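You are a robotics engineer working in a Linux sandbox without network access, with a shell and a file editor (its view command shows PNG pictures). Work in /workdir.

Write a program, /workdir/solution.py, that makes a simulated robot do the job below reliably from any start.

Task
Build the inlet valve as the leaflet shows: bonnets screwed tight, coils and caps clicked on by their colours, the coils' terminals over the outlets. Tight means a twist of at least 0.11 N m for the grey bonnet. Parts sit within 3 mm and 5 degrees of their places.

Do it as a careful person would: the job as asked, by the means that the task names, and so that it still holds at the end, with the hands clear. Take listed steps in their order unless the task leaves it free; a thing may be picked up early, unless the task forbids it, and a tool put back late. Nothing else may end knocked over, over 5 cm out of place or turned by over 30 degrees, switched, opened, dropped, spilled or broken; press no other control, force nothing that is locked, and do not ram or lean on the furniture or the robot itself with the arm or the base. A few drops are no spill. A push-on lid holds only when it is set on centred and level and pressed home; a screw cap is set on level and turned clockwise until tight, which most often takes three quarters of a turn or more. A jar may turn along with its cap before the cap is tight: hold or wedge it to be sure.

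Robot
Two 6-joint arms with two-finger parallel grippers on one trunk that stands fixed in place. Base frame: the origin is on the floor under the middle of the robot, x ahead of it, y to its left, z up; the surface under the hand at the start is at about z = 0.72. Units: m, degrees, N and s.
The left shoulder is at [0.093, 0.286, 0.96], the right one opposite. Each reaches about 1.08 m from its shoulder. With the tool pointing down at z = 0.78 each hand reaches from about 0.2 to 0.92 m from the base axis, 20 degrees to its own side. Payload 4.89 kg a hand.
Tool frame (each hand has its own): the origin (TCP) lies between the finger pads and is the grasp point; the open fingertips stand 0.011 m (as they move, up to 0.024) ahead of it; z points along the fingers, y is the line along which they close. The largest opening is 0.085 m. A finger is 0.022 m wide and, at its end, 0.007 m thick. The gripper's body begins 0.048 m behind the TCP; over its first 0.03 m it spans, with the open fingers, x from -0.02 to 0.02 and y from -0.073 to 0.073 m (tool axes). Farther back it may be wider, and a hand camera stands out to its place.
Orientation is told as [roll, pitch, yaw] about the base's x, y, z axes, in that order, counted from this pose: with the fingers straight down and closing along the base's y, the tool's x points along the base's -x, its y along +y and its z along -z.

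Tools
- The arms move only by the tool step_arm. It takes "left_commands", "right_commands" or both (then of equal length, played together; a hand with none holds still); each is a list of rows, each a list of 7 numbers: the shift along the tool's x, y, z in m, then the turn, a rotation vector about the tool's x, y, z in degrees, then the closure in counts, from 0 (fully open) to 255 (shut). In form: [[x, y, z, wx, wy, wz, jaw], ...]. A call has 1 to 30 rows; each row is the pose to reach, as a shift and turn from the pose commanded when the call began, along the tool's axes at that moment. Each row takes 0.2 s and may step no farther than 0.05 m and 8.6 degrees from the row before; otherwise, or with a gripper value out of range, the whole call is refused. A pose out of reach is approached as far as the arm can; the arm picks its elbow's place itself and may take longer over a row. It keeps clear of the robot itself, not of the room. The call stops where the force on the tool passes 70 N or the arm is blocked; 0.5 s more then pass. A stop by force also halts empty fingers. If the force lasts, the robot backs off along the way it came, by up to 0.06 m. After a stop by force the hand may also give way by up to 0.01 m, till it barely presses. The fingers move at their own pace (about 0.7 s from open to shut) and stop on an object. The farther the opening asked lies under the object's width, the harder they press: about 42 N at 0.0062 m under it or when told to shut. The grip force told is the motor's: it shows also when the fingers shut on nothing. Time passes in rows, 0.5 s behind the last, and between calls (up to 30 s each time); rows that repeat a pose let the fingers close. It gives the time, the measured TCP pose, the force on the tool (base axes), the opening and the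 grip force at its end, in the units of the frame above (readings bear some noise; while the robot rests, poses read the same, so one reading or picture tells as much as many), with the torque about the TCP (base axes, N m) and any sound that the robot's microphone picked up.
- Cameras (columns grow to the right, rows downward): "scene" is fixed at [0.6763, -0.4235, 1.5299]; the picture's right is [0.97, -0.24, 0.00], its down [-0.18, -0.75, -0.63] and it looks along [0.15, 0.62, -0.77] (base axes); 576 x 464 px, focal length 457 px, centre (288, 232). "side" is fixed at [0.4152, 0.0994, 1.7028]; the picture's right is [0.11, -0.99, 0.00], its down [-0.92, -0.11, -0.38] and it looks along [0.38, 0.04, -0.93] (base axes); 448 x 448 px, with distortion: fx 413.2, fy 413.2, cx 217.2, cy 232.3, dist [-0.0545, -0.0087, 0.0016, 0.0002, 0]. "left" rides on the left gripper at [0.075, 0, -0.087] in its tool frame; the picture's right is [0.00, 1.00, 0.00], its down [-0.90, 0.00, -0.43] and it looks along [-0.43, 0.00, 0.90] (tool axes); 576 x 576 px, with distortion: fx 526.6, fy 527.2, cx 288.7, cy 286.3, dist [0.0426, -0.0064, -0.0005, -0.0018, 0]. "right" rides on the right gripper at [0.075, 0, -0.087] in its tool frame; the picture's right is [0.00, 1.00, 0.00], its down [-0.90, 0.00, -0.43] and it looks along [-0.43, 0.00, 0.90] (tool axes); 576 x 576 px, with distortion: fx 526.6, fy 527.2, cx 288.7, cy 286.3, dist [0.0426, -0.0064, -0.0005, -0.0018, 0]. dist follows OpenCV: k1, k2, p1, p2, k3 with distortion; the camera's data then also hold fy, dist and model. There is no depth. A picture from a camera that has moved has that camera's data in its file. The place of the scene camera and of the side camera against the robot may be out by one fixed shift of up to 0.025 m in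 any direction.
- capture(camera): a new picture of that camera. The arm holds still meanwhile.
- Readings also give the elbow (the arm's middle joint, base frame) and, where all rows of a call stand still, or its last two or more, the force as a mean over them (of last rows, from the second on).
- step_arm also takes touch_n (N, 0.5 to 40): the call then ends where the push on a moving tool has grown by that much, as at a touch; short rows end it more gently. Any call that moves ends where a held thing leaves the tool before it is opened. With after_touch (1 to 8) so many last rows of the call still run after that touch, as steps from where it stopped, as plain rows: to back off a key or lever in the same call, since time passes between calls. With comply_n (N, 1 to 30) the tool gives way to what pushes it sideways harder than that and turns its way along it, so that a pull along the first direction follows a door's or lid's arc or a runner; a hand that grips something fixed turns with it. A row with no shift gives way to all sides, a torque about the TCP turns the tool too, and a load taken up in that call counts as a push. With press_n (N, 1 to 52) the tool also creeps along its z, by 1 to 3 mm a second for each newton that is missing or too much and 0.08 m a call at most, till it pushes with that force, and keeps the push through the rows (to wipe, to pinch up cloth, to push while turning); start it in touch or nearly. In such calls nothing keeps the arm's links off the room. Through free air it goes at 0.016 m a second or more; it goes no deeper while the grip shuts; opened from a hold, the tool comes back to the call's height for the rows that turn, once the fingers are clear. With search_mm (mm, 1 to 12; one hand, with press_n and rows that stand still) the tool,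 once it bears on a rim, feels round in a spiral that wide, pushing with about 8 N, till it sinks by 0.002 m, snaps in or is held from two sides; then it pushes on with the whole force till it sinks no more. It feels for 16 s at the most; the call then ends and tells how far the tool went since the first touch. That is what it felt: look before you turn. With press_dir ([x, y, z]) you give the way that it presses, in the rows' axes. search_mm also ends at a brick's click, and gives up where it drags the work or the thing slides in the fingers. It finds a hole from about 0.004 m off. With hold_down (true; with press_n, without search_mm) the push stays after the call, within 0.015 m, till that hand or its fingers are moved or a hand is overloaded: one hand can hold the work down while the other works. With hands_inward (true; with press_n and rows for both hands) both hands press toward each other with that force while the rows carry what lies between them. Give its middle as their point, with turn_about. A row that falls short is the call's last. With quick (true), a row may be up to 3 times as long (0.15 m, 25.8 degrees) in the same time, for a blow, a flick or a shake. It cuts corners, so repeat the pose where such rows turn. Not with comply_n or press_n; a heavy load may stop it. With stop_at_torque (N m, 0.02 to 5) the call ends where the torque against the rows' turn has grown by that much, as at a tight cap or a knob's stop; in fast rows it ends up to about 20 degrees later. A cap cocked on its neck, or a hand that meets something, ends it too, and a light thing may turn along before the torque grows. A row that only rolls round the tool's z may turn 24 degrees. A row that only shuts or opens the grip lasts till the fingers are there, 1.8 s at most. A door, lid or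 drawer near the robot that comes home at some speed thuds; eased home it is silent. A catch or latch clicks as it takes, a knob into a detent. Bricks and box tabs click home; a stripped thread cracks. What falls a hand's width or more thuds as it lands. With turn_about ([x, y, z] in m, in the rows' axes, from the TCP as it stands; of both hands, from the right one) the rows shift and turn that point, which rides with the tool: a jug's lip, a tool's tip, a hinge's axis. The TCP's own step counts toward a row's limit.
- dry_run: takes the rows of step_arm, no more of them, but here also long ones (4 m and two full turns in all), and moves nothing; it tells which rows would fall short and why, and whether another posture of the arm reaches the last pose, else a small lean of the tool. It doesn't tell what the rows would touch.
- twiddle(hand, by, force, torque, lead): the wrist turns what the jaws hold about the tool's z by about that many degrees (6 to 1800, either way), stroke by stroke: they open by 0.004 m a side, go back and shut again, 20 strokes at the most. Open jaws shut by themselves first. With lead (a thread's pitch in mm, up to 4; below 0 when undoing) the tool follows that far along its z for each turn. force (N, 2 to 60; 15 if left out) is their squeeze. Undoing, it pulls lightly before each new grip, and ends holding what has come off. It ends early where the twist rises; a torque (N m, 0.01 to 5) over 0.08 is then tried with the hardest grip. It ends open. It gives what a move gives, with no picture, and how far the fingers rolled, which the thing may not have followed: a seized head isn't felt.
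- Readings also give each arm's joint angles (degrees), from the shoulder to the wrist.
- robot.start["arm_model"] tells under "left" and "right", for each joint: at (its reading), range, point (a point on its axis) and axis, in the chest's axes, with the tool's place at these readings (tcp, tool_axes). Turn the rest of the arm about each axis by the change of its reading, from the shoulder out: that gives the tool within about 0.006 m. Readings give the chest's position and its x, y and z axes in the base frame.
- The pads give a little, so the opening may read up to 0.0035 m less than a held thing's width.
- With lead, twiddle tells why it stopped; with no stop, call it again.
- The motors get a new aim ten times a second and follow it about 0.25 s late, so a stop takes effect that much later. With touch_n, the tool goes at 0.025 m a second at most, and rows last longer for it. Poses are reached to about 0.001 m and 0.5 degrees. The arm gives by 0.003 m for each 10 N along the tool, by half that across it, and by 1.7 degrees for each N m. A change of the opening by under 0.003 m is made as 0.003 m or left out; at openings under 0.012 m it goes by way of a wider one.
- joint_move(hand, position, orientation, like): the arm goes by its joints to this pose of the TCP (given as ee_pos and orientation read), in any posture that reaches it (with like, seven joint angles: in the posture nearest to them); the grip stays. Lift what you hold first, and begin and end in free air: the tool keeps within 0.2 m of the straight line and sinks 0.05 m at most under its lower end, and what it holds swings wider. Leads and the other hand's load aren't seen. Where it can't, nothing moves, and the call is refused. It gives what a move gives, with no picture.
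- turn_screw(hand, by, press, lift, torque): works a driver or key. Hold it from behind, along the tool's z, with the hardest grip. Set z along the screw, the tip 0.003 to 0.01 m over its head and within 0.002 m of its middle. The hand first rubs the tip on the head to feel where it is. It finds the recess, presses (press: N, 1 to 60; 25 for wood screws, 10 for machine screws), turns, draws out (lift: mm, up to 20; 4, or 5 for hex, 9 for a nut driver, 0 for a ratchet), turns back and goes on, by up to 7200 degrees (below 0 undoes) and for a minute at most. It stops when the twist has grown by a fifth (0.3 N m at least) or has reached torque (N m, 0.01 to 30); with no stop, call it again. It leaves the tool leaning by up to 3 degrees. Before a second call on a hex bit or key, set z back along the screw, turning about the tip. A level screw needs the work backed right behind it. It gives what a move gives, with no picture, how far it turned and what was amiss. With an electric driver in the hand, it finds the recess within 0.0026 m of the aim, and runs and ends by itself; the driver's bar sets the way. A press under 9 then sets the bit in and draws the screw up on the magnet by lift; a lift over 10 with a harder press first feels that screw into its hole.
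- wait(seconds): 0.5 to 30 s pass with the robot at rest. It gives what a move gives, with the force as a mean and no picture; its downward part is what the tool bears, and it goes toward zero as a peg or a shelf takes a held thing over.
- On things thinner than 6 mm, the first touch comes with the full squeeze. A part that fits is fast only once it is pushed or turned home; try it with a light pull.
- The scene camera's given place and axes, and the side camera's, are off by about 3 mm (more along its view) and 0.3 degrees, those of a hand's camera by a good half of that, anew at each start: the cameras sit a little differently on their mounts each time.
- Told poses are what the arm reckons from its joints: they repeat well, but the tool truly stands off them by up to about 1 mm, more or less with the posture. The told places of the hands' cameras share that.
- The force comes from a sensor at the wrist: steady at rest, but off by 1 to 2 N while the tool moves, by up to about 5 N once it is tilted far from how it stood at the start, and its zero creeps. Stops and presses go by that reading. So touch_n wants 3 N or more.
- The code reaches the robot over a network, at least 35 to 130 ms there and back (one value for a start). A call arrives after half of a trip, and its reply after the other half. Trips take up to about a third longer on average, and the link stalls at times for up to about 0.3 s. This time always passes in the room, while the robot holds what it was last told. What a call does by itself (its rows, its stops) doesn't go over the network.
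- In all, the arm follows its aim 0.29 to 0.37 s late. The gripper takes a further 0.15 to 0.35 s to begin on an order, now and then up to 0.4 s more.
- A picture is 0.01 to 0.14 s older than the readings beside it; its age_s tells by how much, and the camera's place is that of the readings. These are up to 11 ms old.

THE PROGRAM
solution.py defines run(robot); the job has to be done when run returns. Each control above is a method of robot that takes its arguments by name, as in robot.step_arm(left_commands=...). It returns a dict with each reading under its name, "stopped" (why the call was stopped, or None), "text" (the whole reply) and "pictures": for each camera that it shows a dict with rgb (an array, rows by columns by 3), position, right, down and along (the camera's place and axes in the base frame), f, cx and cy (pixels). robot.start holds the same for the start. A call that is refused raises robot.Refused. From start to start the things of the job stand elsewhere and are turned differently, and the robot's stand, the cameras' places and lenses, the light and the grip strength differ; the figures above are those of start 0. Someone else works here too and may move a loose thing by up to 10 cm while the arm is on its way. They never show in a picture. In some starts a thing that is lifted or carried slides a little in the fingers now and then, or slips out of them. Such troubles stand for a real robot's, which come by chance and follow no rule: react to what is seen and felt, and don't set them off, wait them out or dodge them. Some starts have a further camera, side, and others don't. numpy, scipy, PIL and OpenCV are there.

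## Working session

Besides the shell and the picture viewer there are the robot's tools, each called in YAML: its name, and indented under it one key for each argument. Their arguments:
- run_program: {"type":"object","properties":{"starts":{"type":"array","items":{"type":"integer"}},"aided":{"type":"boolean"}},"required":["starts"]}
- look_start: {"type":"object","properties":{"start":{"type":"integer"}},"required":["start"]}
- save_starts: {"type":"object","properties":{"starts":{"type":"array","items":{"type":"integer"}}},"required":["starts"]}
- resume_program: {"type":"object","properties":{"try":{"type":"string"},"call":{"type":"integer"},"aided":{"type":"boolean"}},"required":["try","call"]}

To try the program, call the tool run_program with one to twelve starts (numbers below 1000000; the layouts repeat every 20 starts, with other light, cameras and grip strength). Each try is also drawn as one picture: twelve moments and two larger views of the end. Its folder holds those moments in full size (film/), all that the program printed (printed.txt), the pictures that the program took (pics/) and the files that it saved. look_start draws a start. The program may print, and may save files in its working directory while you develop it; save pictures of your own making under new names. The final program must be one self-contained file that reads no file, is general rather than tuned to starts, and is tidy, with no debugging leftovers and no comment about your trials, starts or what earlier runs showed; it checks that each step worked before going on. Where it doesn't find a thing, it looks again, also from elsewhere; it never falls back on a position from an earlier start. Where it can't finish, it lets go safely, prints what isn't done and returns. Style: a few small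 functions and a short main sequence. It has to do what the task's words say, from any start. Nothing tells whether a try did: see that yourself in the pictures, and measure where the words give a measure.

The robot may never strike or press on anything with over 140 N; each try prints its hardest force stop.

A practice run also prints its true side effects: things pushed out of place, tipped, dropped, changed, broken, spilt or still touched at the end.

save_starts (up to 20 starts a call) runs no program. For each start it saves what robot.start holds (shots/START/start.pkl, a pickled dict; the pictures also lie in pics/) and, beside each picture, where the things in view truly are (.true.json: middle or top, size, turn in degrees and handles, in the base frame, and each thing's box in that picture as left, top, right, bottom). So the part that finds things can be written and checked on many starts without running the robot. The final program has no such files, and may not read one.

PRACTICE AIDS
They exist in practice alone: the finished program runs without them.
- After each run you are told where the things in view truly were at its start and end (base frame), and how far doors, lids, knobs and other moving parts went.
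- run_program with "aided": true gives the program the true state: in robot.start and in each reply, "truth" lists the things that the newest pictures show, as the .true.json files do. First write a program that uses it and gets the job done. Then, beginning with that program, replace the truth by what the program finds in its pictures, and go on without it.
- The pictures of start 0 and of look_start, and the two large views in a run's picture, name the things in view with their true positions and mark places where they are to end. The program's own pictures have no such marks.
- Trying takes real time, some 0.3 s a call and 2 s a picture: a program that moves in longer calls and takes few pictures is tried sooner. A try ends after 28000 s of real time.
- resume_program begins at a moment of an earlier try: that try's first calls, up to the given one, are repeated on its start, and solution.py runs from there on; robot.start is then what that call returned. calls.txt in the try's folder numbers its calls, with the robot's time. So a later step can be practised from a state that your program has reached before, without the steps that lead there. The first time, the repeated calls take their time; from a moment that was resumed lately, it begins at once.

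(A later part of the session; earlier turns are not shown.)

View /workdir/v/m.png

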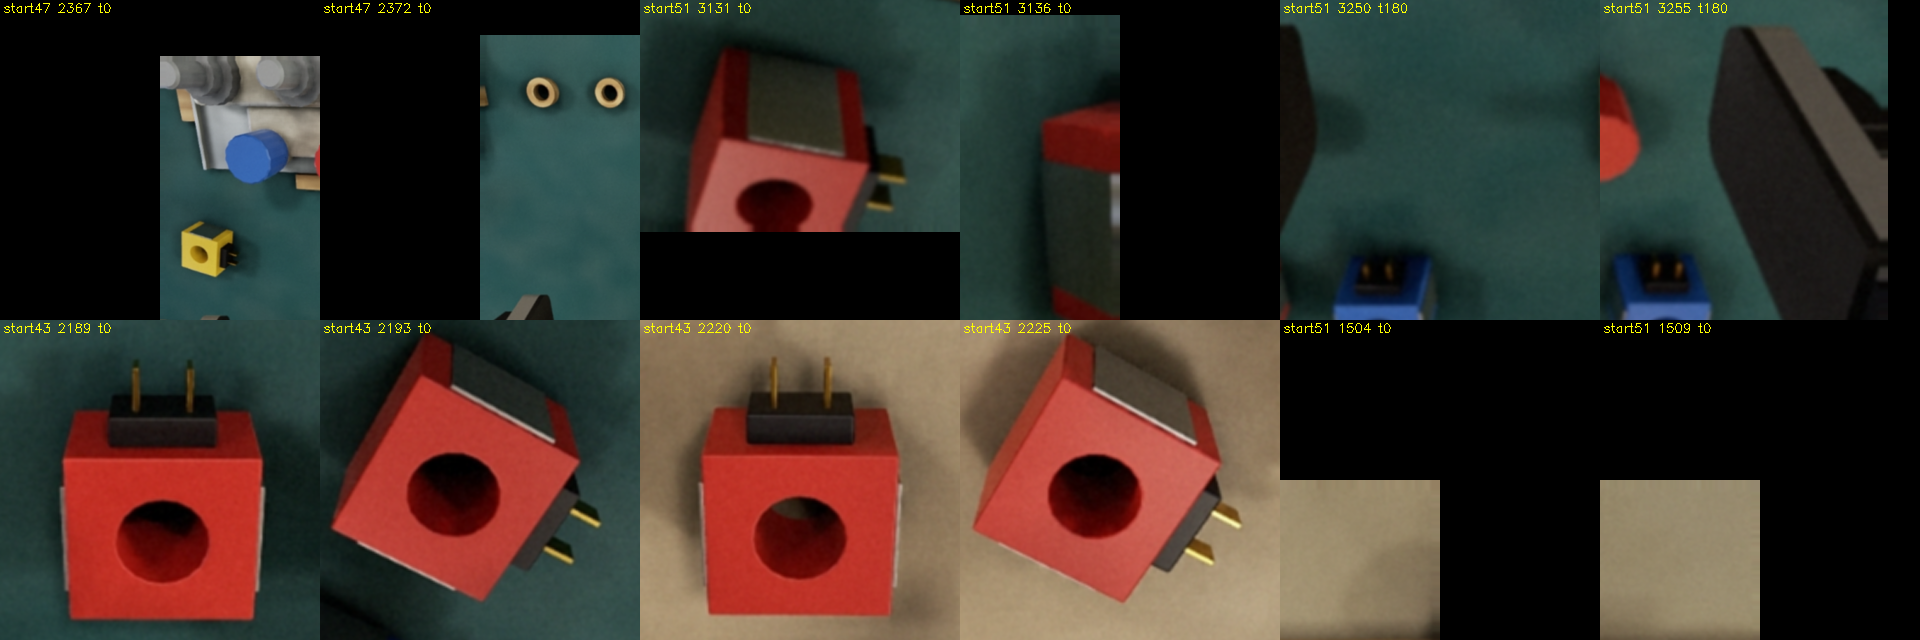

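```bash
cd /workdir && cat build.sh && wc -l src/*.py dev/*.py && cat src/a_geom.py src/b_models.py
```

```text
#!/bin/sh
cd /workdir
if [ "$1" = final ]; then cat src/[a-h]_*.py | grep -v '#dbg' > solution.py; else cat src/[a-h]_*.py dev/note.py > solution.py; fi
python3 -c "import ast;ast.parse(open('solution.py').read())"; wc -l solution.py
  146 src/a_geom.py
  127 src/b_models.py
  201 src/c_view.py
  122 src/d_find.py
  100 src/e_arm.py
  131 src/f_plan.py
  103 src/g_look.py
  186 src/h_handle.py
   31 dev/base.py
   66 dev/collect.py
   32 dev/lib.py
   31 dev/m1.py
   12 dev/m2.py
   33 dev/m3.py
   13 dev/m4.py
   17 dev/m5.py
   30 dev/meas.py
   14 dev/mont.py
   46 dev/note.py
   14 dev/prep.py
   16 dev/runlib.py
   17 dev/scene.py
    8 dev/t1.py
    7 dev/t2.py
   15 dev/t3.py
   23 dev/t4.py
   17 dev/t5.py
    6 dev/t6.py
   20 dev/t7.py
   15 dev/t8.py
   12 dev/t_b.py
    9 dev/t_b2.py
   25 dev/t_cal.py
   14 dev/t_close.py
    8 dev/t_coil.py
   12 dev/t_col.py
   18 dev/t_find.py
    8 dev/t_mat.py
   11 dev/t_pl.py
   17 dev/t_plan.py
   16 dev/t_seed.py
    6 dev/t_sv.py
   32 dev/util.py
   26 dev/x_dry.py
   42 dev/x_stress.py
 1855 total
"""Builds the inlet valve: diaphragms, plungers, bonnets, strainers, caps, coils.

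Lengths are in mm, angles in degrees, poses are 4 x 4 matrices in the base frame. Things are
found by fitting simple solid models to the hand cameras' pictures. A part that lies, leans or
is out of reach is first stood up on a free spot; each part is looked at once it is fitted.
"""
from dataclasses import dataclass
from functools import cached_property, lru_cache
from itertools import product

import cv2
import numpy as np
from numpy.linalg import inv, norm
from scipy.spatial.transform import Rotation


# ---------------------------------------------------------------- geometry

def pose(shift=(0, 0, 0), turn=(0, 0, 0)):
    result = np.eye(4)
    result[:3, :3] = Rotation.from_rotvec(turn, degrees=True).as_matrix()
    result[:3, 3] = shift
    return result


def shift(x=0, y=0, z=0):
    return pose((x, y, z))


def turn(x=0, y=0, z=0):
    return pose(turn=(x, y, z))


def turned_about(point, turn):
    return pose(point, turn) @ shift(*-point)


def turn_of(frame):
    return Rotation.from_matrix(frame[..., :3, :3]).as_rotvec(degrees=True)


def tilt_of(frame):
    return np.degrees(np.arccos(np.clip(frame[..., 2, 2], -1, 1)))


def heading(frame):
    return np.degrees(np.arctan2(frame[1, 0] - frame[0, 1], frame[0, 0] + frame[1, 1]))


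def apply(frame, points):
    return np.asarray(points) @ frame[:3, :3].T + frame[:3, 3]


def unit(vectors):
    return vectors / np.maximum(norm(vectors, axis=-1, keepdims=True), 1e-9)


def grid(xs, ys, zs=(0,)):
    return np.stack(np.meshgrid(xs, ys, zs), -1).reshape(-1, 3).astype(float)


def box(hx, hy, z0, z1, x=0, y=0, tinted=True):
    return x, y, (z0 + z1) / 2, hx, hy, (z1 - z0) / 2, False, tinted


def drum(r, z0, z1, x=0, y=0, tinted=True):
    return x, y, (z0 + z1) / 2, r, r, (z1 - z0) / 2, True, tinted


def ring(r, z, x=0, y=0):
    return drum(r, z, z, x, y)


class Shape:
    """A union of upright boxes and drums. Those without height are only marks on a face."""

    def __init__(self, *solids, step=2.5, hidden_by=None):
        table = np.array(solids, float)
        self.step, self.hidden_by = step, hidden_by or self
        self.mid, self.half = table[:, :3], table[:, 3:6]
        self.round, self.tinted = table[:, 6] > 0, table[:, 7] > 0
        self.height = (self.mid + self.half)[:, 2].max()
        self.centre = np.array([0, 0, self.height / 2])

    def ticks(self, half):
        count = int(np.ceil(2 * half / self.step))
        return (2 * np.arange(count)[:, None] + 1 - count) * half / max(count, 1)

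    @cached_property
    def creases(self):
        """Points along all sharp edges, each followed by its edge's direction."""
        found = []
        for mid, half, is_round in zip(self.mid, self.half, self.round):
            if is_round:
                a = np.linspace(0, 2 * np.pi, max(16, int(6 * half[0] / self.step)), endpoint=False)
                out, along = np.c_[np.cos(a), np.sin(a), 0 * a], np.c_[-np.sin(a), np.cos(a), 0 * a]
                found += [np.c_[mid + (0, 0, z) + half[0] * out, along] for z in {-half[2], half[2]}]
                continue
            for along in np.eye(3):
                ticks = self.ticks(half @ along)
                for corner in np.unique(grid(*[(-1, 1)] * 3) * half * (1 - along), axis=0):
                    found.append(np.c_[mid + corner + ticks * along, 0 * ticks + along])
        return np.vstack(found)

    @cached_property
    def radius(self):
        return norm(self.creases[:, :3] - self.centre, axis=1).max()

    def resting(self, turned):
        """Its pose when it rests on the level z = 0, turned so, with its middle over the origin."""
        frame = turned @ shift(*-self.centre)
        return shift(z=-apply(frame, self.creases[:, :3])[:, 2].min()) @ frame

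    def edges(self, eye):
        """The creases and the drums' flanks that are in sight from a point."""
        found, up = [self.creases], np.array([0, 0, 1])
        for mid, half in zip(self.mid[self.round], self.half[self.round]):
            x, y, _ = eye - mid
            spread, ticks = np.arccos(half[0] / max(np.hypot(x, y), half[0])), self.ticks(half[2])
            ticks = ticks[::int(norm(eye - mid) / max(np.hypot(x, y), 1) / 2) + 1]
            for a in np.arctan2(y, x) + np.array([-spread, spread]):
                flank = mid + half[0] * np.array([np.cos(a), np.sin(a), 0])
                found.append(np.c_[flank + ticks * up, 0 * ticks + up])
        found = np.vstack(found)
        return found[self.hidden_by.cast(eye, found[:, :3]).min(0) >= 1]

    def cast(self, eye, points):
        """For each solid: the share of the way from the eye to each point at which it is met."""
        start, half = (eye - self.mid).T[..., None], self.half.T[..., None] - 0.25
        way = (points - eye).T[:, None] + 1e-9
        near, far = (-start / way - half / abs(way)).max(0), (-start / way + half / abs(way)).min(0)
        a, b = (way[:2] ** 2).sum(0), (way * start)[:2].sum(0)
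        root = np.sqrt(np.maximum(b * b - a * ((start[:2] ** 2).sum(0) - half[0] ** 2), 0))
        root[~self.round] = np.inf
        near, far = np.maximum(near, (-b - root) / a), np.minimum(far, (-b + root) / a)
        return np.where((near < far) & (far > 0), near, np.inf)

    def distance(self, points):
        """How far points are outside the shape (inside: below 0)."""
        nearest = np.inf
        for mid, half, is_round in zip(self.mid, self.half, self.round):
            if half[2] > 0:
                x, y, z = (abs(points[..., i] - mid[i]) for i in range(3))
                side = np.hypot(x, y) - half[0] if is_round else np.maximum(x - half[0], y - half[1])
                nearest = np.minimum(nearest, np.maximum(side, z - half[2]))
        return nearest


# ---------------------------------------------------------------- the things

# The valve's frame: its origin is on the table under the middle seat, the outlets point to -x.
TABLE_Z, MAT_TOP, PLATE_TOP, BLOCK_TOP = 720, 7.7, 10.5, 35.5
SEATS = {'red': (0, 64), 'yellow': (0, 0), 'blue': (0, -64)}
INLETS = {'red': (52, 32), 'blue': (52, -32)}
VALVE = Shape(
    box(19.6, 86, PLATE_TOP, BLOCK_TOP), box(18, 48, PLATE_TOP, 28, 38),
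    *[drum(16, BLOCK_TOP, 43.5, *at) for at in SEATS.values()],
    *[box(9, 6, 15, 27, -28, y) for _, y in SEATS.values()],
    *[drum(16, PLATE_TOP, 38, *at) for at in INLETS.values()],
    *[drum(13.4, 38, 47.6, *at) for at in INLETS.values()])
VALVE_MARKS = Shape(
    *[box(7.4, 22, 10.6, 10.6, -46.4, y) for _, y in SEATS.values()],
    *[ring(6.9, 10.6, 52, y) for y in (-66, 66)],
    *[ring(r, z, *at) for at in SEATS.values() for r, z in ((2.8, 35.7), (16, 43.5))],
    *[ring(r, z, *at) for at in INLETS.values() for r, z in ((9.85, 46.4), (13.4, 47.6))],
    hidden_by=VALVE)
MAT, PLATE = box(158, 327, 0, MAT_TOP, 88), box(62.5, 100, 0, PLATE_TOP, 9)
FIXTURE = Shape(
    MAT, PLATE, *[box(62.5, 4, PLATE_TOP, 17, 9, y) for y in (-96, 96)],
    *[box(6, 18, 8, 15, x) for x in (-61, 79)], *[box(25, 6, 8, 15, 9, y) for y in (-107, 107)],
    *[drum(10, 8, 19, 24, y) for y in (158, 208, 258)])
TABLE = Shape(box(395, 620, -40, -1, 70))
SIDE_BENCHES = Shape(*[box(400, 300, 0, 190, 455, y) for y in (-920, 920)])
RAG_AND_LEAFLET = Shape(
    drum(98, 0, 22, 90, -485), drum(70, 0, 38, 90, -490),
    *[box(60, 220, 0, 70 + 66 * i, 322 + 44 * i) for i in range(4)])
STAGING = grid(range(-250, -100, 40), range(-300, 301, 60))


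@dataclass(eq=False)
class Kind:
    name: str
    shape: Shape
    lying: float            # how far it is tipped when it lies on its side
    period: int             # the turn about its axis after which it looks alike; 0 if round
    holds: list             # (height, width, turn) at which the pads can take it; the first fits it
    seat: float             # the height of its foot once fitted
    entry: float            # the height at which its foot first meets what it goes in or on
    slack: float            # how far above its seat it may come to rest once it has entered
    push: float             # N to enter it with
    squeeze: float = 10     # the jaws are driven this far under its width


DIAPHRAGM = Kind(
    'diaphragm', Shape(drum(12, 1, 4), drum(10.8, 0, 1), drum(8.5, 4, 19), ring(6.3, 19), step=2),
    105, 0, [(16, 17, 0), (12, 17, 0)], seat=BLOCK_TOP, entry=43.5, slack=1.6, push=4, squeeze=4.5)
PLUNGER = Kind(
    'plunger', Shape(drum(5, 1.2, 28.8), drum(3.8, 0, 30), step=1.5),
    90, 0, [(24, 10, 0), (18, 10, 0)], seat=45, entry=54.5, slack=4, push=6)
BONNET = Kind(
    'bonnet', Shape(drum(19.2, 0, 11), drum(12.7, 11, 23), drum(8.2, 23, 50.5), drum(6.7, 50.5, 52),
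                    ring(17.5, 0)),
    105, 0, [(40, 16.4, 0), (45, 16.4, 0), (6, 38, 0)], seat=BLOCK_TOP, entry=75, slack=13, push=8)
STRAINER = Kind(
    'strainer', Shape(drum(9.4, 0.5, 9, tinted=False), drum(9.5, 9, 13), box(2, 6.5, 13, 27), step=1.8),
    90, 180, [(22, 4, 90), *[(*hold, spin) for hold in ((22, 13.5), (8, 19)) for spin in range(0, 180, 15)]],
    seat=34, entry=47.6, slack=5, push=20)
CAP = Kind(
    'cap', Shape(drum(16.7, 0, 27), ring(14.3, 0)),
    90, 0, [(20, 33.3, 0), (13, 33.3, 0)], seat=38, entry=61, slack=7, push=12)
COIL = Kind(
    'coil', Shape(box(17, 18, 0, 27), ring(8.7, 27), ring(9.5, 0), box(11, 18.8, 0.5, 26.5, tinted=False),
                  box(3, 10, 8, 21.5, -20, tinted=False),
                  *[box(4, 0.5, 12.5, 18.5, -27, y, tinted=False) for y in (-5, 5)], step=3),
    90, 360, [(19, 37.6, 0), (12, 37.6, 0)], seat=58.5, entry=87.5, slack=8, push=12)


@dataclass(eq=False)
class Part:
    kind: Kind
    colour: str
    pose: np.ndarray
    score: float = 0

    @property
    def middle(self):
        return apply(self.pose, self.kind.shape.centre)

    @property
    def name(self):
        return f'{self.colour} {self.kind.name}'


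LEAFLET = [Part(kind, colour or own_colour, shift(*at, kind.seat))
           for kind, colour, places in [(DIAPHRAGM, 'black', SEATS), (PLUNGER, 'steel', SEATS),
                                        (BONNET, 'grey', SEATS), (STRAINER, 'orange', INLETS),
                                        (CAP, None, INLETS), (COIL, None, SEATS)]
           for own_colour, at in places.items()]

# The hand, in the tool's frame.
DOWN = turn(y=180)
EYE = np.array([75, 0, -87, 1])
PARKED_HAND = Shape(drum(130, -150, 30), drum(240, -450, -150))
WIDE_OPEN = 85
TRAVEL_Z = TABLE_Z + 160


def lean_of(tools):
    return 180 - tilt_of(tools)


def tip_depth(opening):
    return np.interp(opening, [18, 32, 45, 65, 85], [24.1, 23.3, 21.6, 17.6, 11])


@lru_cache
def fingers(opening):
    tip, inner = tip_depth(opening), opening / 2
    steps = [(11, 7, 0, 6), (11, 13, 6, 36), (16, 34, 36, 62), (19, 66 - inner, 50, 110)]
    return Shape(*[box(hx, thick / 2, tip - end, tip - begin, y=side * (inner + thick / 2))
                   for hx, thick, begin, end in steps for side in (-1, 1)])


@lru_cache
def hand_balls(opening):
    """Balls (x, y, z, radius) that cover the hand; on the fingers they are mere points."""
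    tip, inner = tip_depth(opening), opening / 2
    balls = [(x, inner + y, tip - back, 0) for x in (-11, -4, 4, 11) for back in (0, 6, 14, 22, 30)
             for y in (0, 13 if back else 7)]
    balls += [(0, inner + 8, tip - 46, 18), (0, inner + 24, tip - 54, 19), (0, 54, -70, 26)]
    balls += [(x, -y, z, radius) for x, y, z, radius in balls]
    balls += [(81, 0, -100, 25), (-44, 10, -96, 21), (-44, -10, -96, 21)]
    return np.array(balls + [(0, 0, z, 48) for z in (-95, -150, -210, -275)], float)
```

```bash
cd /workdir && cat src/c_view.py src/d_find.py
```

```text
# ---------------------------------------------------------------- seeing

HUES = {'red': (0, 12, 0.3), 'orange': (22, 8, 0.56), 'yellow': (49, 11, 0.5), 'blue': (220, 14, 0.33),
        'green': (175, 30, 0.25)}       # the hue, its leeway, the least saturation


def ramp(values, zero, one):
    return np.clip((values - zero) / (one - zero), 0, 1)


def blur(image, sigma):
    return cv2.GaussianBlur(image, (0, 0), sigma)


def sample(image, pixels):
    return cv2.remap(image, np.float32(pixels), None, cv2.INTER_LINEAR, borderMode=cv2.BORDER_REPLICATE)


class View:
    """An undistorted picture, its camera's place, and how far off known things block the sight."""

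    def __init__(self, picture, mount=np.eye(4), white=(1, 1, 1)):
        self.lens = np.array([[picture['f'], 0, picture['cx']],
                              [0, picture.get('fy', picture['f']), picture['cy']], [0, 0, 1]])
        width, height = self.size = picture['rgb'].shape[1::-1]
        bend = np.array(picture.get('dist', np.zeros(5)), float)
        pixels, _ = cv2.initUndistortRectifyMap(self.lens, bend, None, self.lens, self.size, cv2.CV_32FC2)
        self.rgb = blur(sample(np.float32(picture['rgb']), pixels), 0.7)
        self.told = pose(1000 * np.array(picture['position']))
        self.told[:3, :3] = np.c_[picture['right'], picture['down'], picture['along']]
        self.depth = np.pad(np.full((height // 3 - 6, width // 3 - 6), np.inf), 3)
        self.mount, self.white, self.tints = mount, white, {}

    @property
    def pose(self):
        return self.told @ self.mount

    @property
    def eye(self):
        return self.pose[:3, 3]

    def project(self, points):
        seen = (points - self.eye) @ self.pose[:3, :3] @ self.lens.T
        return seen[..., :2] / np.maximum(seen[..., 2:], 1)

    def rays(self, pixels):
        return np.c_[pixels, np.ones(len(pixels))] @ inv(self.lens).T @ self.pose[:3, :3].T

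    def hide(self, things):
        """Notes that these (shape, pose) pairs hide what is behind them."""
        points = self.eye + self.rays(3 * np.argwhere(self.depth >= 0)[:, ::-1] + 1)
        for shape, frame in things:
            depth = shape.cast(apply(inv(frame), self.eye), apply(inv(frame), points)).min(0)
            self.depth = np.minimum(self.depth, depth.reshape(self.depth.shape).clip(0))
        return self

    def shows(self, points):
        column, row = np.clip(self.project(points), 0, np.subtract(self.size, 4)).astype(int).T // 3
        return abs((points - self.eye) @ self.pose[:3, 2]) < self.depth[row, column]

    def edges(self, shape, frame):
        """A shape's edge points in sight, their pixels, their normals, and the share that is shown."""
        edges = shape.edges(apply(inv(frame), self.eye))
        shown = self.shows(apply(frame, edges[:, :3]))
        points, along = apply(frame, edges[shown, :3]), edges[shown, 3:] @ frame[:3, :3].T
        pixels = self.project(points)
        return points, pixels, unit(self.project(points + along) - pixels)[:, ::-1] * (1, -1), shown.mean()

    @cached_property
    def tones(self):
        return np.log(self.rgb + 25)

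    @cached_property
    def grain(self):
        """Where the picture has sharp edges: their direction at twice its angle."""
        dx, dy = (cv2.Scharr(self.tones, -1, *way, scale=1 / 32) for way in ((1, 0), (0, 1)))
        xx, xy, yy = (dx * dx).sum(2), (dx * dy).sum(2), (dy * dy).sum(2)
        floor = 0.03 ** 2 + 4 * np.median(xx + yy)
        scale = np.maximum(xx + yy, blur(xx + yy, 2)) + floor
        return np.dstack([xx - yy, 2 * xy]) / scale[..., None]

    @cached_property
    def coarse_grain(self):
        return blur(self.grain, 1.5)

    def tint(self, colour):
        """How well each pixel fits a colour, from 0 to 1."""
        if colour not in self.tints:
            rgb = self.rgb / np.float32(self.white) + 4
            hue, strength, light = cv2.split(cv2.cvtColor(rgb, cv2.COLOR_RGB2HSV))
            if colour == 'black':
                fit = ramp(light, 85, 55) * ramp(strength, 0.36, 0.24)
            elif colour == 'grey':
                fit = ramp(light, 30, 55) * ramp(strength, 0.3, 0.2) * ramp(rgb[..., 2] / rgb[..., 0], 0.89, 0.95)
            elif colour == 'steel':
                strength = cv2.cvtColor(rgb * np.float32([1.06, 1, 0.92]), cv2.COLOR_RGB2HSV)[..., 1]
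                fit = ramp(255 * strength / (cv2.medianBlur(np.uint8(255 * strength), 101) + 1.0), 0.88, 0.7)
            else:
                middle, width, least = HUES[colour]
                off = abs((hue - middle + 180) % 360 - 180)
                fit = ramp(off, width + 2, width - 2) * ramp(strength, least - 0.07, least + 0.07)
            self.tints[colour] = fit
        return self.tints[colour]

    def spots(self, colour, radius):
        """Where something of about that size has that colour."""
        size = radius * self.lens[0, 0] / (self.eye[2] - TABLE_Z)
        heat = blur(self.tint(colour), size / 2)
        peaks = (heat > 0.4) & (heat == cv2.dilate(heat, np.ones((int(2 * size),) * 2)))
        rays = self.rays(np.argwhere(peaks)[:, ::-1])
        spots = self.eye + rays * (TABLE_Z + 22 - self.eye[2]) / np.minimum(rays[:, 2:], -1e-3)
        return spots[self.shows(spots)]


def spread_of(shape, colour, frame, view):
    """Pixels on and round a shape, and whether each should show its colour."""
    ticks = np.linspace(-1.25, 1.25, 25) * shape.radius
    points = apply(frame, shape.centre) + grid(ticks, ticks) @ view.pose[:3, :3].T
    met = shape.cast(apply(inv(frame), view.eye), apply(inv(frame), points))
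    covered = np.isfinite(met).any(0)
    points[covered] = view.eye + (points[covered] - view.eye) * met.min(0)[covered, None]
    inside = covered & shape.tinted[met.argmin(0)]
    if colour == 'steel':       # it mirrors the bench, except on top
        covered = inside = covered & (points[:, 2] > points[covered, 2].max(initial=0) - 3)
    used = (cv2.dilate(np.uint8(covered).reshape(25, 25), np.ones((5, 5))).ravel() > 0) & view.shows(points)
    return view.project(points[used]), inside[used]


def match(shape, colour, frame, views, shifts=np.zeros((1, 3))):
    """How well edges and colour bear a pose out, up to 1, for each of some shifts of it."""
    total, weight, middle = np.zeros(len(shifts)), 0, apply(frame, shape.centre)
    for view in views:
        _, pixels, normals, shown = view.edges(shape, frame)
        if len(pixels) < 8:
            continue
        slide = np.float32(view.project(middle + shifts) - view.project(middle))[:, None]
        doubled = np.c_[normals[:, 0] ** 2 - normals[:, 1] ** 2, 2 * normals.prod(1)]
        grain = sample(view.coarse_grain if len(shifts) > 1 else view.grain, np.float32(pixels) + slide)
        score = grain.reshape(len(shifts), -1) @ doubled.ravel() / len(pixels)
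        if colour:
            pixels, inside = spread_of(shape, colour, frame, view)
            signs = np.where(inside, 1 / max(inside.sum(), 1), -1 / max((~inside).sum(), 1))
            score = (score + (sample(view.tint(colour), np.float32(pixels) + slide) @ signs if len(signs) else 0)) / 2
        total, weight = total + shown * score, weight + shown
    return total / max(weight, 0.4)


def edge_gaps(shape, frame, view, span):
    """For a shape's edge points: the pixels to the picture's edge, how they change, a weight."""
    points, pixels, normals, _ = view.edges(shape, frame)
    if not len(points):
        return points, points, np.zeros(0), np.zeros(0)
    slopes = np.stack([((view.project(points + way) - pixels) * normals).sum(1) for way in np.eye(3)], 1)
    span = max(1.5, span * np.median(norm(slopes, axis=1)))
    steps = np.arange(-int(4 * span) - 8, int(4 * span) + 9) / 4
    profile = sample(view.rgb, pixels[:, None] + normals[:, None] * steps[:, None])
    contrast = norm(profile[:, 8:] - profile[:, :-8], axis=2) / (profile.mean((1, 2))[:, None] + 25)
    peaks = contrast[:, 1:-1] * (contrast[:, 1:-1] >= np.maximum(contrast[:, 2:], contrast[:, :-2]))
    best = (np.minimum(peaks, 0.3) * np.exp(-(steps[5:-5] / span) ** 2)).argmax(1)
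    gaps = steps[5:-5][best]
    return points, slopes, gaps, ramp(peaks[np.arange(len(best)), best], 0.04, 0.2)


def settle(shape, frame, views, give, spans=(3, 2, 1.3, 0.8, 0.5), mount_give=(0,) * 6):
    """Draws a pose onto the pictures' edges.

    give is how far it may be out along and about its own axes, mount_give the same for the camera
    on its mount; the views' mounts are corrected in place."""
    scale, moved = np.r_[give, mount_give].astype(float), np.zeros(12)
    for span in spans:
        rows, gaps, weights = [], [], []
        middle = frame @ shift(*shape.centre)
        for view in views:
            points, slopes, gap, weight = edge_gaps(shape, frame, view, span)
            rows.append(np.hstack([sign * block @ about[:3, :3] for sign, about in ((1, middle), (-1, view.pose))
                                   for block in (slopes, np.radians(np.cross(points - about[:3, 3], slopes)))]))
            gaps.append(gap)
            weights.append(weight)
        rows, gaps, weights, step = np.vstack(rows) * scale, np.hstack(gaps), np.hstack(weights), np.zeros(12)
        for tolerance in (3 * span, 2 * span, 1.2 * span):
            pull = rows.T * weights / (1 + ((rows @ step - gaps) / tolerance) ** 2) / 4
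            step = np.linalg.solve(pull @ rows + np.eye(12), pull @ gaps - moved)
        moved, step = moved + step, step * scale
        frame = middle @ pose(step[:3], step[3:6]) @ shift(*-shape.centre)
        for view in views:
            view.mount = view.mount @ pose(step[6:9], step[9:])
    return frame


def find_mat(views):
    """The valve's frame, roughly, from where the green mat lies."""
    points = grid(np.arange(200, 1400, 8), np.arange(-800, 800, 8), [TABLE_Z])
    green = np.max([view.shows(points) * sample(view.tint('green'), view.project(points)[None])[0]
                    for view in views], 0).reshape(200, -1)
    patch, angles = grid(*[np.arange(-400, 401, 8)] * 2), range(-44, 45, 4)
    covers = [cv2.filter2D(green, -1, 1.0 * (Shape(box(*MAT[3:5], -1, 1)).distance(
        apply(turn(z=-angle), patch)) < 0).reshape(101, 101), borderType=cv2.BORDER_CONSTANT) for angle in angles]
    angle, spot = divmod(np.argmax(covers), len(points))
    return pose(points[spot], (0, 0, angles[angle])) @ shift(-MAT[0])


# ---------------------------------------------------------------- finding

DOUBTFUL, LIKELY, CERTAIN = 0.36, 0.5, 0.7      # scores of a match
BIAS_BY_TILT = (0, 0.01, 120, 150), (0.04, 0, 0, -0.02)


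def best_match(shape, colour, frames, views, shifts):
    """(score, pose) for each of some poses at its best shift, the best first."""
    scores = [match(shape, colour, frame, views, shifts) for frame in frames]
    return sorted([(score.max(), shift(*shifts[score.argmax()]) @ frame) for score, frame in zip(scores, frames)],
                  key=lambda found: -found[0])


def calibrate(valve, views):
    """Fits the valve, at its known height, together with how the camera sits on its mount."""
    valve = settle(VALVE_MARKS, valve, views[:1], (5, 5, 0, 0, 0, 3), mount_give=(0, 0, 5, 0, 0, 0))
    rows, seen = [0.2 * np.eye(5)[2:]], [np.zeros(3)]
    for view in views:
        view.mount = views[0].mount
        _, frame = best_match(VALVE_MARKS, None, [valve], [view], grid(*[np.arange(-12, 12.1, 0.6)] * 2))[0]
        ray = frame[:3, 3] - view.eye
        rows.append(np.c_[np.eye(2), np.c_[-np.eye(2), ray[:2] / ray[2]] @ view.pose[:3, :3]])
        seen.append(frame[:2, 3] - valve[:2, 3])
    x, y, *offset = np.linalg.lstsq(np.vstack(rows), np.hstack(seen), rcond=None)[0]
    for view in views:
        view.mount = view.mount @ shift(*offset)
    return settle(VALVE_MARKS, shift(x, y) @ valve, views, (5, 5, 0, 0, 0, 3), (1.5, 1, 0.7, 0.5, 0.5),
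                  mount_give=(3, 3, 3, 0.4, 0.4, 0.4))


def white_of(view, valve):
    """The camera's colour cast, from the top of the white block."""
    points = apply(valve, grid(range(-12, 13, 4), [-38, -32, -26, 26, 32, 38], [BLOCK_TOP]))
    white = np.median(sample(view.rgb, view.project(points)[None])[0], 0)
    return white / white.mean()


def over(slab, valve, points):
    return (abs(apply(inv(valve), points)[..., :2] - slab[:2]) < slab[3:5]).all(-1)


def floor_under(valve, points):
    return valve[2, 3] + np.maximum(MAT_TOP * over(MAT, valve, points), PLATE_TOP * over(PLATE, valve, points))


@lru_cache
def rest_poses(kind):
    """The ways a part can stand or lie on the level z = 0, with its middle over the origin."""
    frames = [turn(z=yaw) @ turn(y=flip) for flip in (0, 180) for yaw in range(0, kind.period or 1, 15)]
    frames += [turn(z=yaw) @ turn(y=kind.lying) @ turn(z=spin)
               for yaw in range(0, 360, 15) for spin in range(0, kind.period or 1, kind.period // 4 or 1)]
    if kind is PLUNGER:     # its ends are alike: the one that is up, or nearer to the robot, is its top
        frames = [frame for frame in frames if frame[2, 2] - frame[0, 2] > -0.01]
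    return [kind.shape.resting(frame) for frame in frames]


def refine(part, views, valve):
    """Fits a part near its pose: standing flat where that is as good, else leaning any way."""
    shape, colour, frame = part.kind.shape, part.colour, part.pose
    spin, spans = 10 if part.kind.period else 0, (2, 1.3, 0.8, 0.5)
    axes = np.eye(3)[:3 if spin else 2]
    for angle, step in ((14, 2.4), (10, 1.6), (6, 1), (4, 0.6)):
        nudges = [turned_about(shape.centre, angle * axis) for axis in np.r_[axes, -axes, 0 * axes[:1]]]
        _, frame = best_match(shape, colour, frame @ nudges, views, step * grid(*[range(-2, 3)] * 3))[0]
    frames = [settle(shape, start, views, (2, 2, 2, 6, 6, spin), spans) for start in (frame, part.pose)]
    flat = pose((*part.middle[:2], floor_under(valve, part.middle)), (0, 0, heading(part.pose)))
    if tilt_of(part.pose) < 20 and part.pose[2, 3] < flat[2, 3] + 12:
        frames.append(settle(shape, flat, views, (2, 2, 0.2, 0, 0, spin), spans))
    scores = [match(shape, colour, frame, views)[0] + np.interp(tilt_of(frame), *BIAS_BY_TILT) for frame in frames]
    frame = frames[np.argmax(scores)]
    points = apply(frame, shape.creases[:, :3])
    sunk = floor_under(valve, points).min() - points[:, 2].min()
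    return Part(part.kind, colour, shift(z=np.clip(sunk, 0, 1.5)) @ frame, max(scores))


def search(kind, colour, point, views, valve):
    """The best fit of a part that rests near a point, in a list that is empty if nothing fits."""
    shifts = grid(*[np.linspace(-0.5, 0.5, 17) * (kind.shape.radius + 8)] * 2)
    shifts[:, 2] = floor_under(valve, point + shifts) - valve[2, 3]
    views = [view for view in views if view.shows(point + shifts).any()]
    found = best_match(kind.shape, colour, shift(*point[:2], valve[2, 3]) @ rest_poses(kind), views, shifts)
    starts = []
    for score, frame in found:
        if score > max(0.3, found[0][0] - 0.12) and all(norm(turn_of(inv(other) @ frame)) > 40 for other in starts):
            starts.append(frame)
    parts = [refine(Part(kind, colour, frame), views, valve) for frame in starts[:8 if kind.period else 3]]
    level = 0.75 * max([part.score for part in parts], default=0)
    # Of poses that fit about as well, the one that accounts for more edges is right.
    return sorted(parts, key=lambda part: (level - part.score) * sum(
        len(view.edges(kind.shape, part.pose)[0]) for view in views))[:1]


def overlap(part, other):
    points = 0.8 * part.kind.shape.creases[:, :3] + 0.2 * part.kind.shape.centre
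    return (other.kind.shape.distance(apply(inv(other.pose) @ part.pose, points)) < -1).mean() > 0.1


def on_bench(valve, point):
    """Whether a point is over the table and clear of the rag and the leaflet."""
    point = apply(inv(valve), point)
    return TABLE.distance(point - (0, 0, 40)) < -10 and RAG_AND_LEAFLET.distance(point) > -15 and point[0] < 255


def find_parts(wanted, views, valve, known, lost):
    """The known parts and all else that looks like a wanted one. A lost one is also sought beside the valve."""
    parts = list(known)
    for sort in sorted({part.name: part for part in wanted}.values(), key=lambda part: part.kind is PLUNGER):
        tried = []
        for spot in np.vstack([view.spots(sort.colour, sort.kind.shape.half[0, 0]) for view in views]):
            taken = any(part.score > CERTAIN and part.kind.shape.distance(apply(inv(part.pose), spot)) < 3
                        for part in parts)
            in_bounds = sort.name == lost if over(PLATE, valve, spot) else on_bench(valve, spot)
            if in_bounds and not taken and all(norm(spot - other) > 8 for other in tried):
                tried.append(spot)
                parts += search(sort.kind, sort.colour, spot, views, valve)
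    kept = []
    for part in sorted(parts, key=lambda part: -part.score):
        if part.score > DOUBTFUL and not any(overlap(part, other) for other in kept):
            kept.append(part)
    return kept
```

```bash
cd /workdir && cat src/e_arm.py src/f_plan.py
```

```text
# ---------------------------------------------------------------- moving

class Arm:
    def __init__(self, robot, side):
        self.robot, self.side, self.reply = robot, side, robot.start
        self.sign = 1 if side == 'left' else -1
        self.base = 1000 * np.add(robot.start['chest position'], robot.start['arm_model'][side]['point'][0])
        self.rest = shift(470, self.sign * 560, TRAVEL_Z + 110) @ DOWN
        self.opening, self.heard = WIDE_OPEN, ''
        self.mount, self.white = np.eye(4), np.ones(3)
        self.valve = None       # where this arm's joints and camera make the valve out to be

    def read(self, name):
        return np.array(self.reply[f'{self.side}_{name}'])

    @property
    def tool(self):
        rotation = Rotation.from_euler('xyz', self.read('orientation'), degrees=True)
        return pose(1000 * self.read('ee_pos'), rotation.as_rotvec(degrees=True)) @ DOWN

    @property
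    def width(self):
        return round(1000 * float(self.read('grip_width')), 1)

    def wrist(self, tools):
        """For poses of the tool: the wrist's middle, the link that leads to it, the forearm's end."""
        middle = tools[..., :3, 3] - 242 * tools[..., :3, 2]
        x, y = middle[..., 0] - self.base[0], middle[..., 1] - self.base[1]
        swing = np.arctan2(y, x) + self.sign * np.arcsin(134 / np.maximum(np.hypot(x, y), 134))
        across = np.stack([-np.sin(swing), np.cos(swing), 0 * swing], -1)
        link = unit(np.cross(tools[..., :3, 2], across))
        return middle, link, middle - 100 * link + self.sign * 134 * across

    def roll(self, tools):
        link = self.wrist(tools)[1]
        return np.degrees(np.arctan2((link * tools[..., :3, 1]).sum(-1), -(link * tools[..., :3, 0]).sum(-1)))

    def reaches(self, tools):
        """Whether the arm gets to these poses, and straight up from them, with the hand clear of the forearm."""
        middle, _, end = self.wrist(tools)
        folded, end = ((end - middle) * tools[..., :3, 2]).sum(-1), end - self.base
        rise = np.maximum(TRAVEL_Z - tools[..., 2, 3], 0)[..., None] * (0, 0, 1)
        return ((np.maximum(norm(end, axis=-1), norm(end + rise, axis=-1)) < 810)
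                & (end[..., 0] > 240) & (folded < 100) & (abs(self.roll(tools)) < 168))

    def call(self, control, **arguments):
        self.reply = getattr(self.robot, control)(**arguments)
        self.heard += str(self.reply.get('heard', ''))
        trace(self, control, arguments)  #dbg
        return self.reply

    def send(self, tools, **options):
        steps, jaw = inv(self.tool) @ np.array(tools), round(255 * (1 - self.opening / WIDE_OPEN))
        rows = [[*map(float, step[:3, 3] / 1000), *map(float, turn_of(step)), jaw] for step in steps]
        return self.call('step_arm', **{f'{self.side}_commands': rows}, **options)

    def line(self, start, goal, pace):
        """Poses a row apart on the straight way, along which the wrist rolls within its range."""
        shares, swing = np.linspace(0, 1, 200), np.cross(start[:3, 2], goal[:3, 2])
        swing = unit(swing) * np.arctan2(norm(swing), start[:3, 2] @ goal[:3, 2])
        tools = start + shares[:, None, None] * (goal - start)
        tools[:, :3, :3] = Rotation.from_rotvec(np.outer(shares, swing)).as_matrix() @ start[:3, :3]
        rolls = np.linspace(self.roll(start), self.roll(goal), len(shares)) - self.roll(tools)
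        tools[:, :3, :3] = tools[:, :3, :3] @ Rotation.from_euler('z', rolls[:, None], degrees=True).as_matrix()
        steps = inv(tools[:-1]) @ tools[1:]
        rows = np.cumsum(np.maximum(norm(steps[:, :3, 3], axis=1) / pace, norm(turn_of(steps), axis=1) / 8) + 1e-6)
        at = np.interp(np.linspace(0, rows[-1], int(rows[-1]) + 2)[1:-1], np.r_[0, rows], np.arange(len(shares)))
        return [tools[int(i)] @ pose(i % 1 * steps[int(i), :3, 3], i % 1 * turn_of(steps[int(i)])) for i in at] + [goal]

    def move(self, *goals, pace=45, **options):
        """Goes through the poses; tells whether it got there without a stop."""
        tools = [tool for start, goal in zip([self.tool, *goals], goals) for tool in self.line(start, goal, pace)]
        tools.append(goals[-1])
        return not any(self.send(tools[i:i + 22], **options)['stopped'] for i in range(0, len(tools), 22))

    def travel(self, goal):
        """Goes up, across above everything on the table, and down."""
        def raised(tool):
            return shift(z=max(0, TRAVEL_Z - tool[2, 3])) @ tool
        return self.move(raised(self.tool), raised(goal), goal)

    def grip(self, opening):
        self.opening = float(np.clip(opening, 0, WIDE_OPEN))
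        for _ in range(3):      # a soft part's first rebound can halt the jaws
            if not self.send([self.tool] * 2)['stopped']:
                break

    def press(self, force, **options):
        self.send([self.tool] * 8, press_n=force, **options)

    def view(self):
        return logged_view(self)  #dbg
        picture = self.robot.capture(camera=self.side)['pictures'][self.side]
        return View(picture, self.mount, self.white).hide([(fingers(self.width), self.tool)])

    def park(self):
        if norm(self.tool[:3, 3] - self.rest[:3, 3]) > 20:
            self.travel(self.rest)


# ---------------------------------------------------------------- planning

RUN_UP, LEEWAY = 35, 12     # the straight way in to a grip; how much wider than the part the jaws open
MOST_LEAN = 68


class Mishap(Exception):
    """A step did not work."""


class Bench:
    """The arms and what is known of the parts: loose ones in the base frame, fitted ones in the valve's."""

    def __init__(self, robot):
        self.arms = [Arm(robot, 'left'), Arm(robot, 'right')]
        self.loose, self.fitted = [], []
        self.lost = None        # the name of a part that may have been dropped
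        self.failed = []        # the tool's poses at grips that did not work

    def other(self, arm):
        return self.arms[arm is self.arms[0]]

    def nearest_first(self, point):
        return sorted(self.arms, key=lambda arm: norm(arm.base - point))

    def like(self, sort):
        return sorted((part for part in self.loose if part.name == sort.name), key=lambda part: -part.score)

    def built(self, arm):
        return [(VALVE, arm.valve)] + [(part.kind.shape, arm.valve @ part.pose) for part in self.fitted]

    def lying_about(self, but=None):
        return [(part.kind.shape, part.pose) for part in self.loose if part.score > LIKELY and part is not but]

    def obstacles(self, arm, but=None):
        return (self.built(arm) + [(shape, arm.valve) for shape in (TABLE, SIDE_BENCHES, FIXTURE, RAG_AND_LEAFLET)]
                + [(PARKED_HAND, self.other(arm).rest)] + self.lying_about(but))


def clearance(arm, tools, opening, things):
    """For poses of the tool: the least gap, up to 15, between hand or wrist and the things."""
    balls = hand_balls(opening)
    middle, link, end = arm.wrist(tools)
    points = np.concatenate([balls[:, :3] @ tools[:, :3, :3].transpose(0, 2, 1) + tools[:, None, :3, 3],
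                             np.stack([middle - 100 * link, end], 1)], 1)
    radii, gaps = np.r_[balls[:, 3], 50, 50] + 0 * points[..., 0], np.full(points.shape[:2], 15.0)
    for shape, frame in things:
        near = ((points - apply(frame, shape.centre)) ** 2) @ np.ones(3) < (shape.radius + radii + 15) ** 2
        gaps[near] = np.minimum(gaps[near], shape.distance(apply(inv(frame), points[near])) - radii[near])
    return gaps.min(1)


def room_to_grip(arm, tools, width, things):
    """The least gap on the way in to grips and while the jaws shut; 0 where they are out of reach."""
    room = 8.0 * (arm.reaches(tools) & arm.reaches(tools @ shift(z=-RUN_UP)) & (lean_of(tools) < MOST_LEAN))
    for back, opening in [(0, width)] + [(back, width + LEEWAY) for back in (0, RUN_UP / 2, RUN_UP)]:
        left = room > 0
        room[left] = np.minimum(room[left], clearance(arm, tools[left] @ shift(z=-back), opening, things))
    return room


@dataclass
class Grip:
    arm: Arm
    tool: np.ndarray        # in the part's frame
    width: float
    cost: float


def grips_on(bench, arm, part, straight):
    """The ways in which an arm can take a part where it is, the best first. Only straight ones can fit it."""
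    kind, grips = part.kind, []
    bites = [(0, 4), (0, 6), (0, 9), (0, 13)] + [(side * (11 - bite), bite) for side in (-1, 1) for bite in (2.7, 5)]
    yaw, slant, aside, bite = np.array([(yaw, slant, *bite) for yaw in range(0, 360, 180 if kind.period else 10)
                                        for slant in ([0] if straight else range(-180, 180, 5))
                                        for bite in bites[:4 if straight else None]]).T
    for rank, (height, width, spin) in enumerate(kind.holds[:1 if straight else None]):
        tools = np.tile(shift(z=height), (len(yaw), 1, 1))
        tools[:, :3, :3] = Rotation.from_euler('ZY', np.c_[yaw + spin, slant + 180], degrees=True).as_matrix()
        tools[:, :, 3] += aside[:, None] * tools[:, :, 0] + (bite[:, None] - tip_depth(width)) * tools[:, :, 2]
        placed = part.pose @ tools
        skew = abs(placed[:, 2, 1])
        room = 1.0 * ((lean_of(placed) < MOST_LEAN) & (skew < (0.5 if kind.period or straight else 0.2)))
        room[room > 0] = clearance(arm, tools[room > 0], width + 2, [(kind.shape, np.eye(4))]) - 0.5
        room[room > 0] = room_to_grip(arm, placed[room > 0], width, bench.obstacles(arm, but=part))
        cost = (12 * min(rank, 2) + np.maximum(lean_of(placed), abs(slant)) + 60 * skew - 3 * bite + abs(aside)
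                + 40 / room.clip(0.1) + 0.03 * abs(arm.roll(placed) - arm.roll(arm.tool)))
        for off in [inv(failed) @ placed for failed in bench.failed]:
            cost += 60 * ((norm(off[:, :3, 3], axis=1) < 20) & (norm(turn_of(off), axis=1) < 25))
        grips += [Grip(arm, tools[i], width, cost[i]) for i in np.flatnonzero(room > 1)]
    return sorted(grips, key=lambda grip: grip.cost)


def best_place(bench, grip, part, places):
    """The best of some poses at which the part can be let go from this grip, or None. Early ones are preferred."""
    arm, tools = grip.arm, places @ grip.tool
    room = room_to_grip(arm, tools, grip.width, bench.obstacles(arm, but=part))
    costs = np.linspace(0, 5, len(places)) + 40 / room.clip(0.1) + 0.05 * abs(arm.roll(tools))
    return places[room > 1][costs[room > 1].argmin()] if (room > 1).any() else None


def seats_for(arm, target):
    return arm.valve @ target.pose @ [turn(z=yaw) for yaw in range(0, 360, target.kind.period or 15)]


def spot_for(bench, grip, part, tilt):
    """A pose on the bare table, in both arms' reach, in which the part can be left tipped so far, or None."""
    spin = np.degrees(np.arctan2(grip.tool[1, 2], grip.tool[0, 2]))
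    rest, balls = part.kind.shape.resting(turn(y=tilt) @ turn(z=-spin)), hand_balls(grip.width)
    if lean_of(rest @ grip.tool) > MOST_LEAN or (apply(rest @ grip.tool, balls[:, :3])[:, 2] < balls[:, 3] + 1).any():
        return None
    spots = [spot for spot in apply(grip.arm.valve, STAGING)
             if all(norm(spot - other.middle) > 75 for other in bench.loose if other is not part)]
    spots.sort(key=lambda spot: norm(spot[:2] - (600, 0)))
    yaws = [90 * grip.arm.sign] if tilt else range(0, 360, 30)
    return best_place(bench, grip, part, np.array([pose(spot, (0, 0, yaw)) @ rest for spot in spots[:16] for yaw in yaws]))


def plan(bench, part, target):
    """A grip, the pose to take the part to, and whether that is its seat or a spot to take it anew."""
    for arm in bench.nearest_first(part.middle):
        for grip in grips_on(bench, arm, part, straight=True):
            if (place := best_place(bench, grip, part, seats_for(arm, target))) is not None:
                return grip, place, True
    grips = [grip for arm in bench.arms for grip in grips_on(bench, arm, part, straight=False)]
    for tilt, grip in product((0, part.kind.lying), sorted(grips, key=lambda grip: grip.cost)):
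        if (place := spot_for(bench, grip, part, tilt)) is not None:
            return grip, place, False
    raise Mishap(f'no way to take the {part.name}')
```

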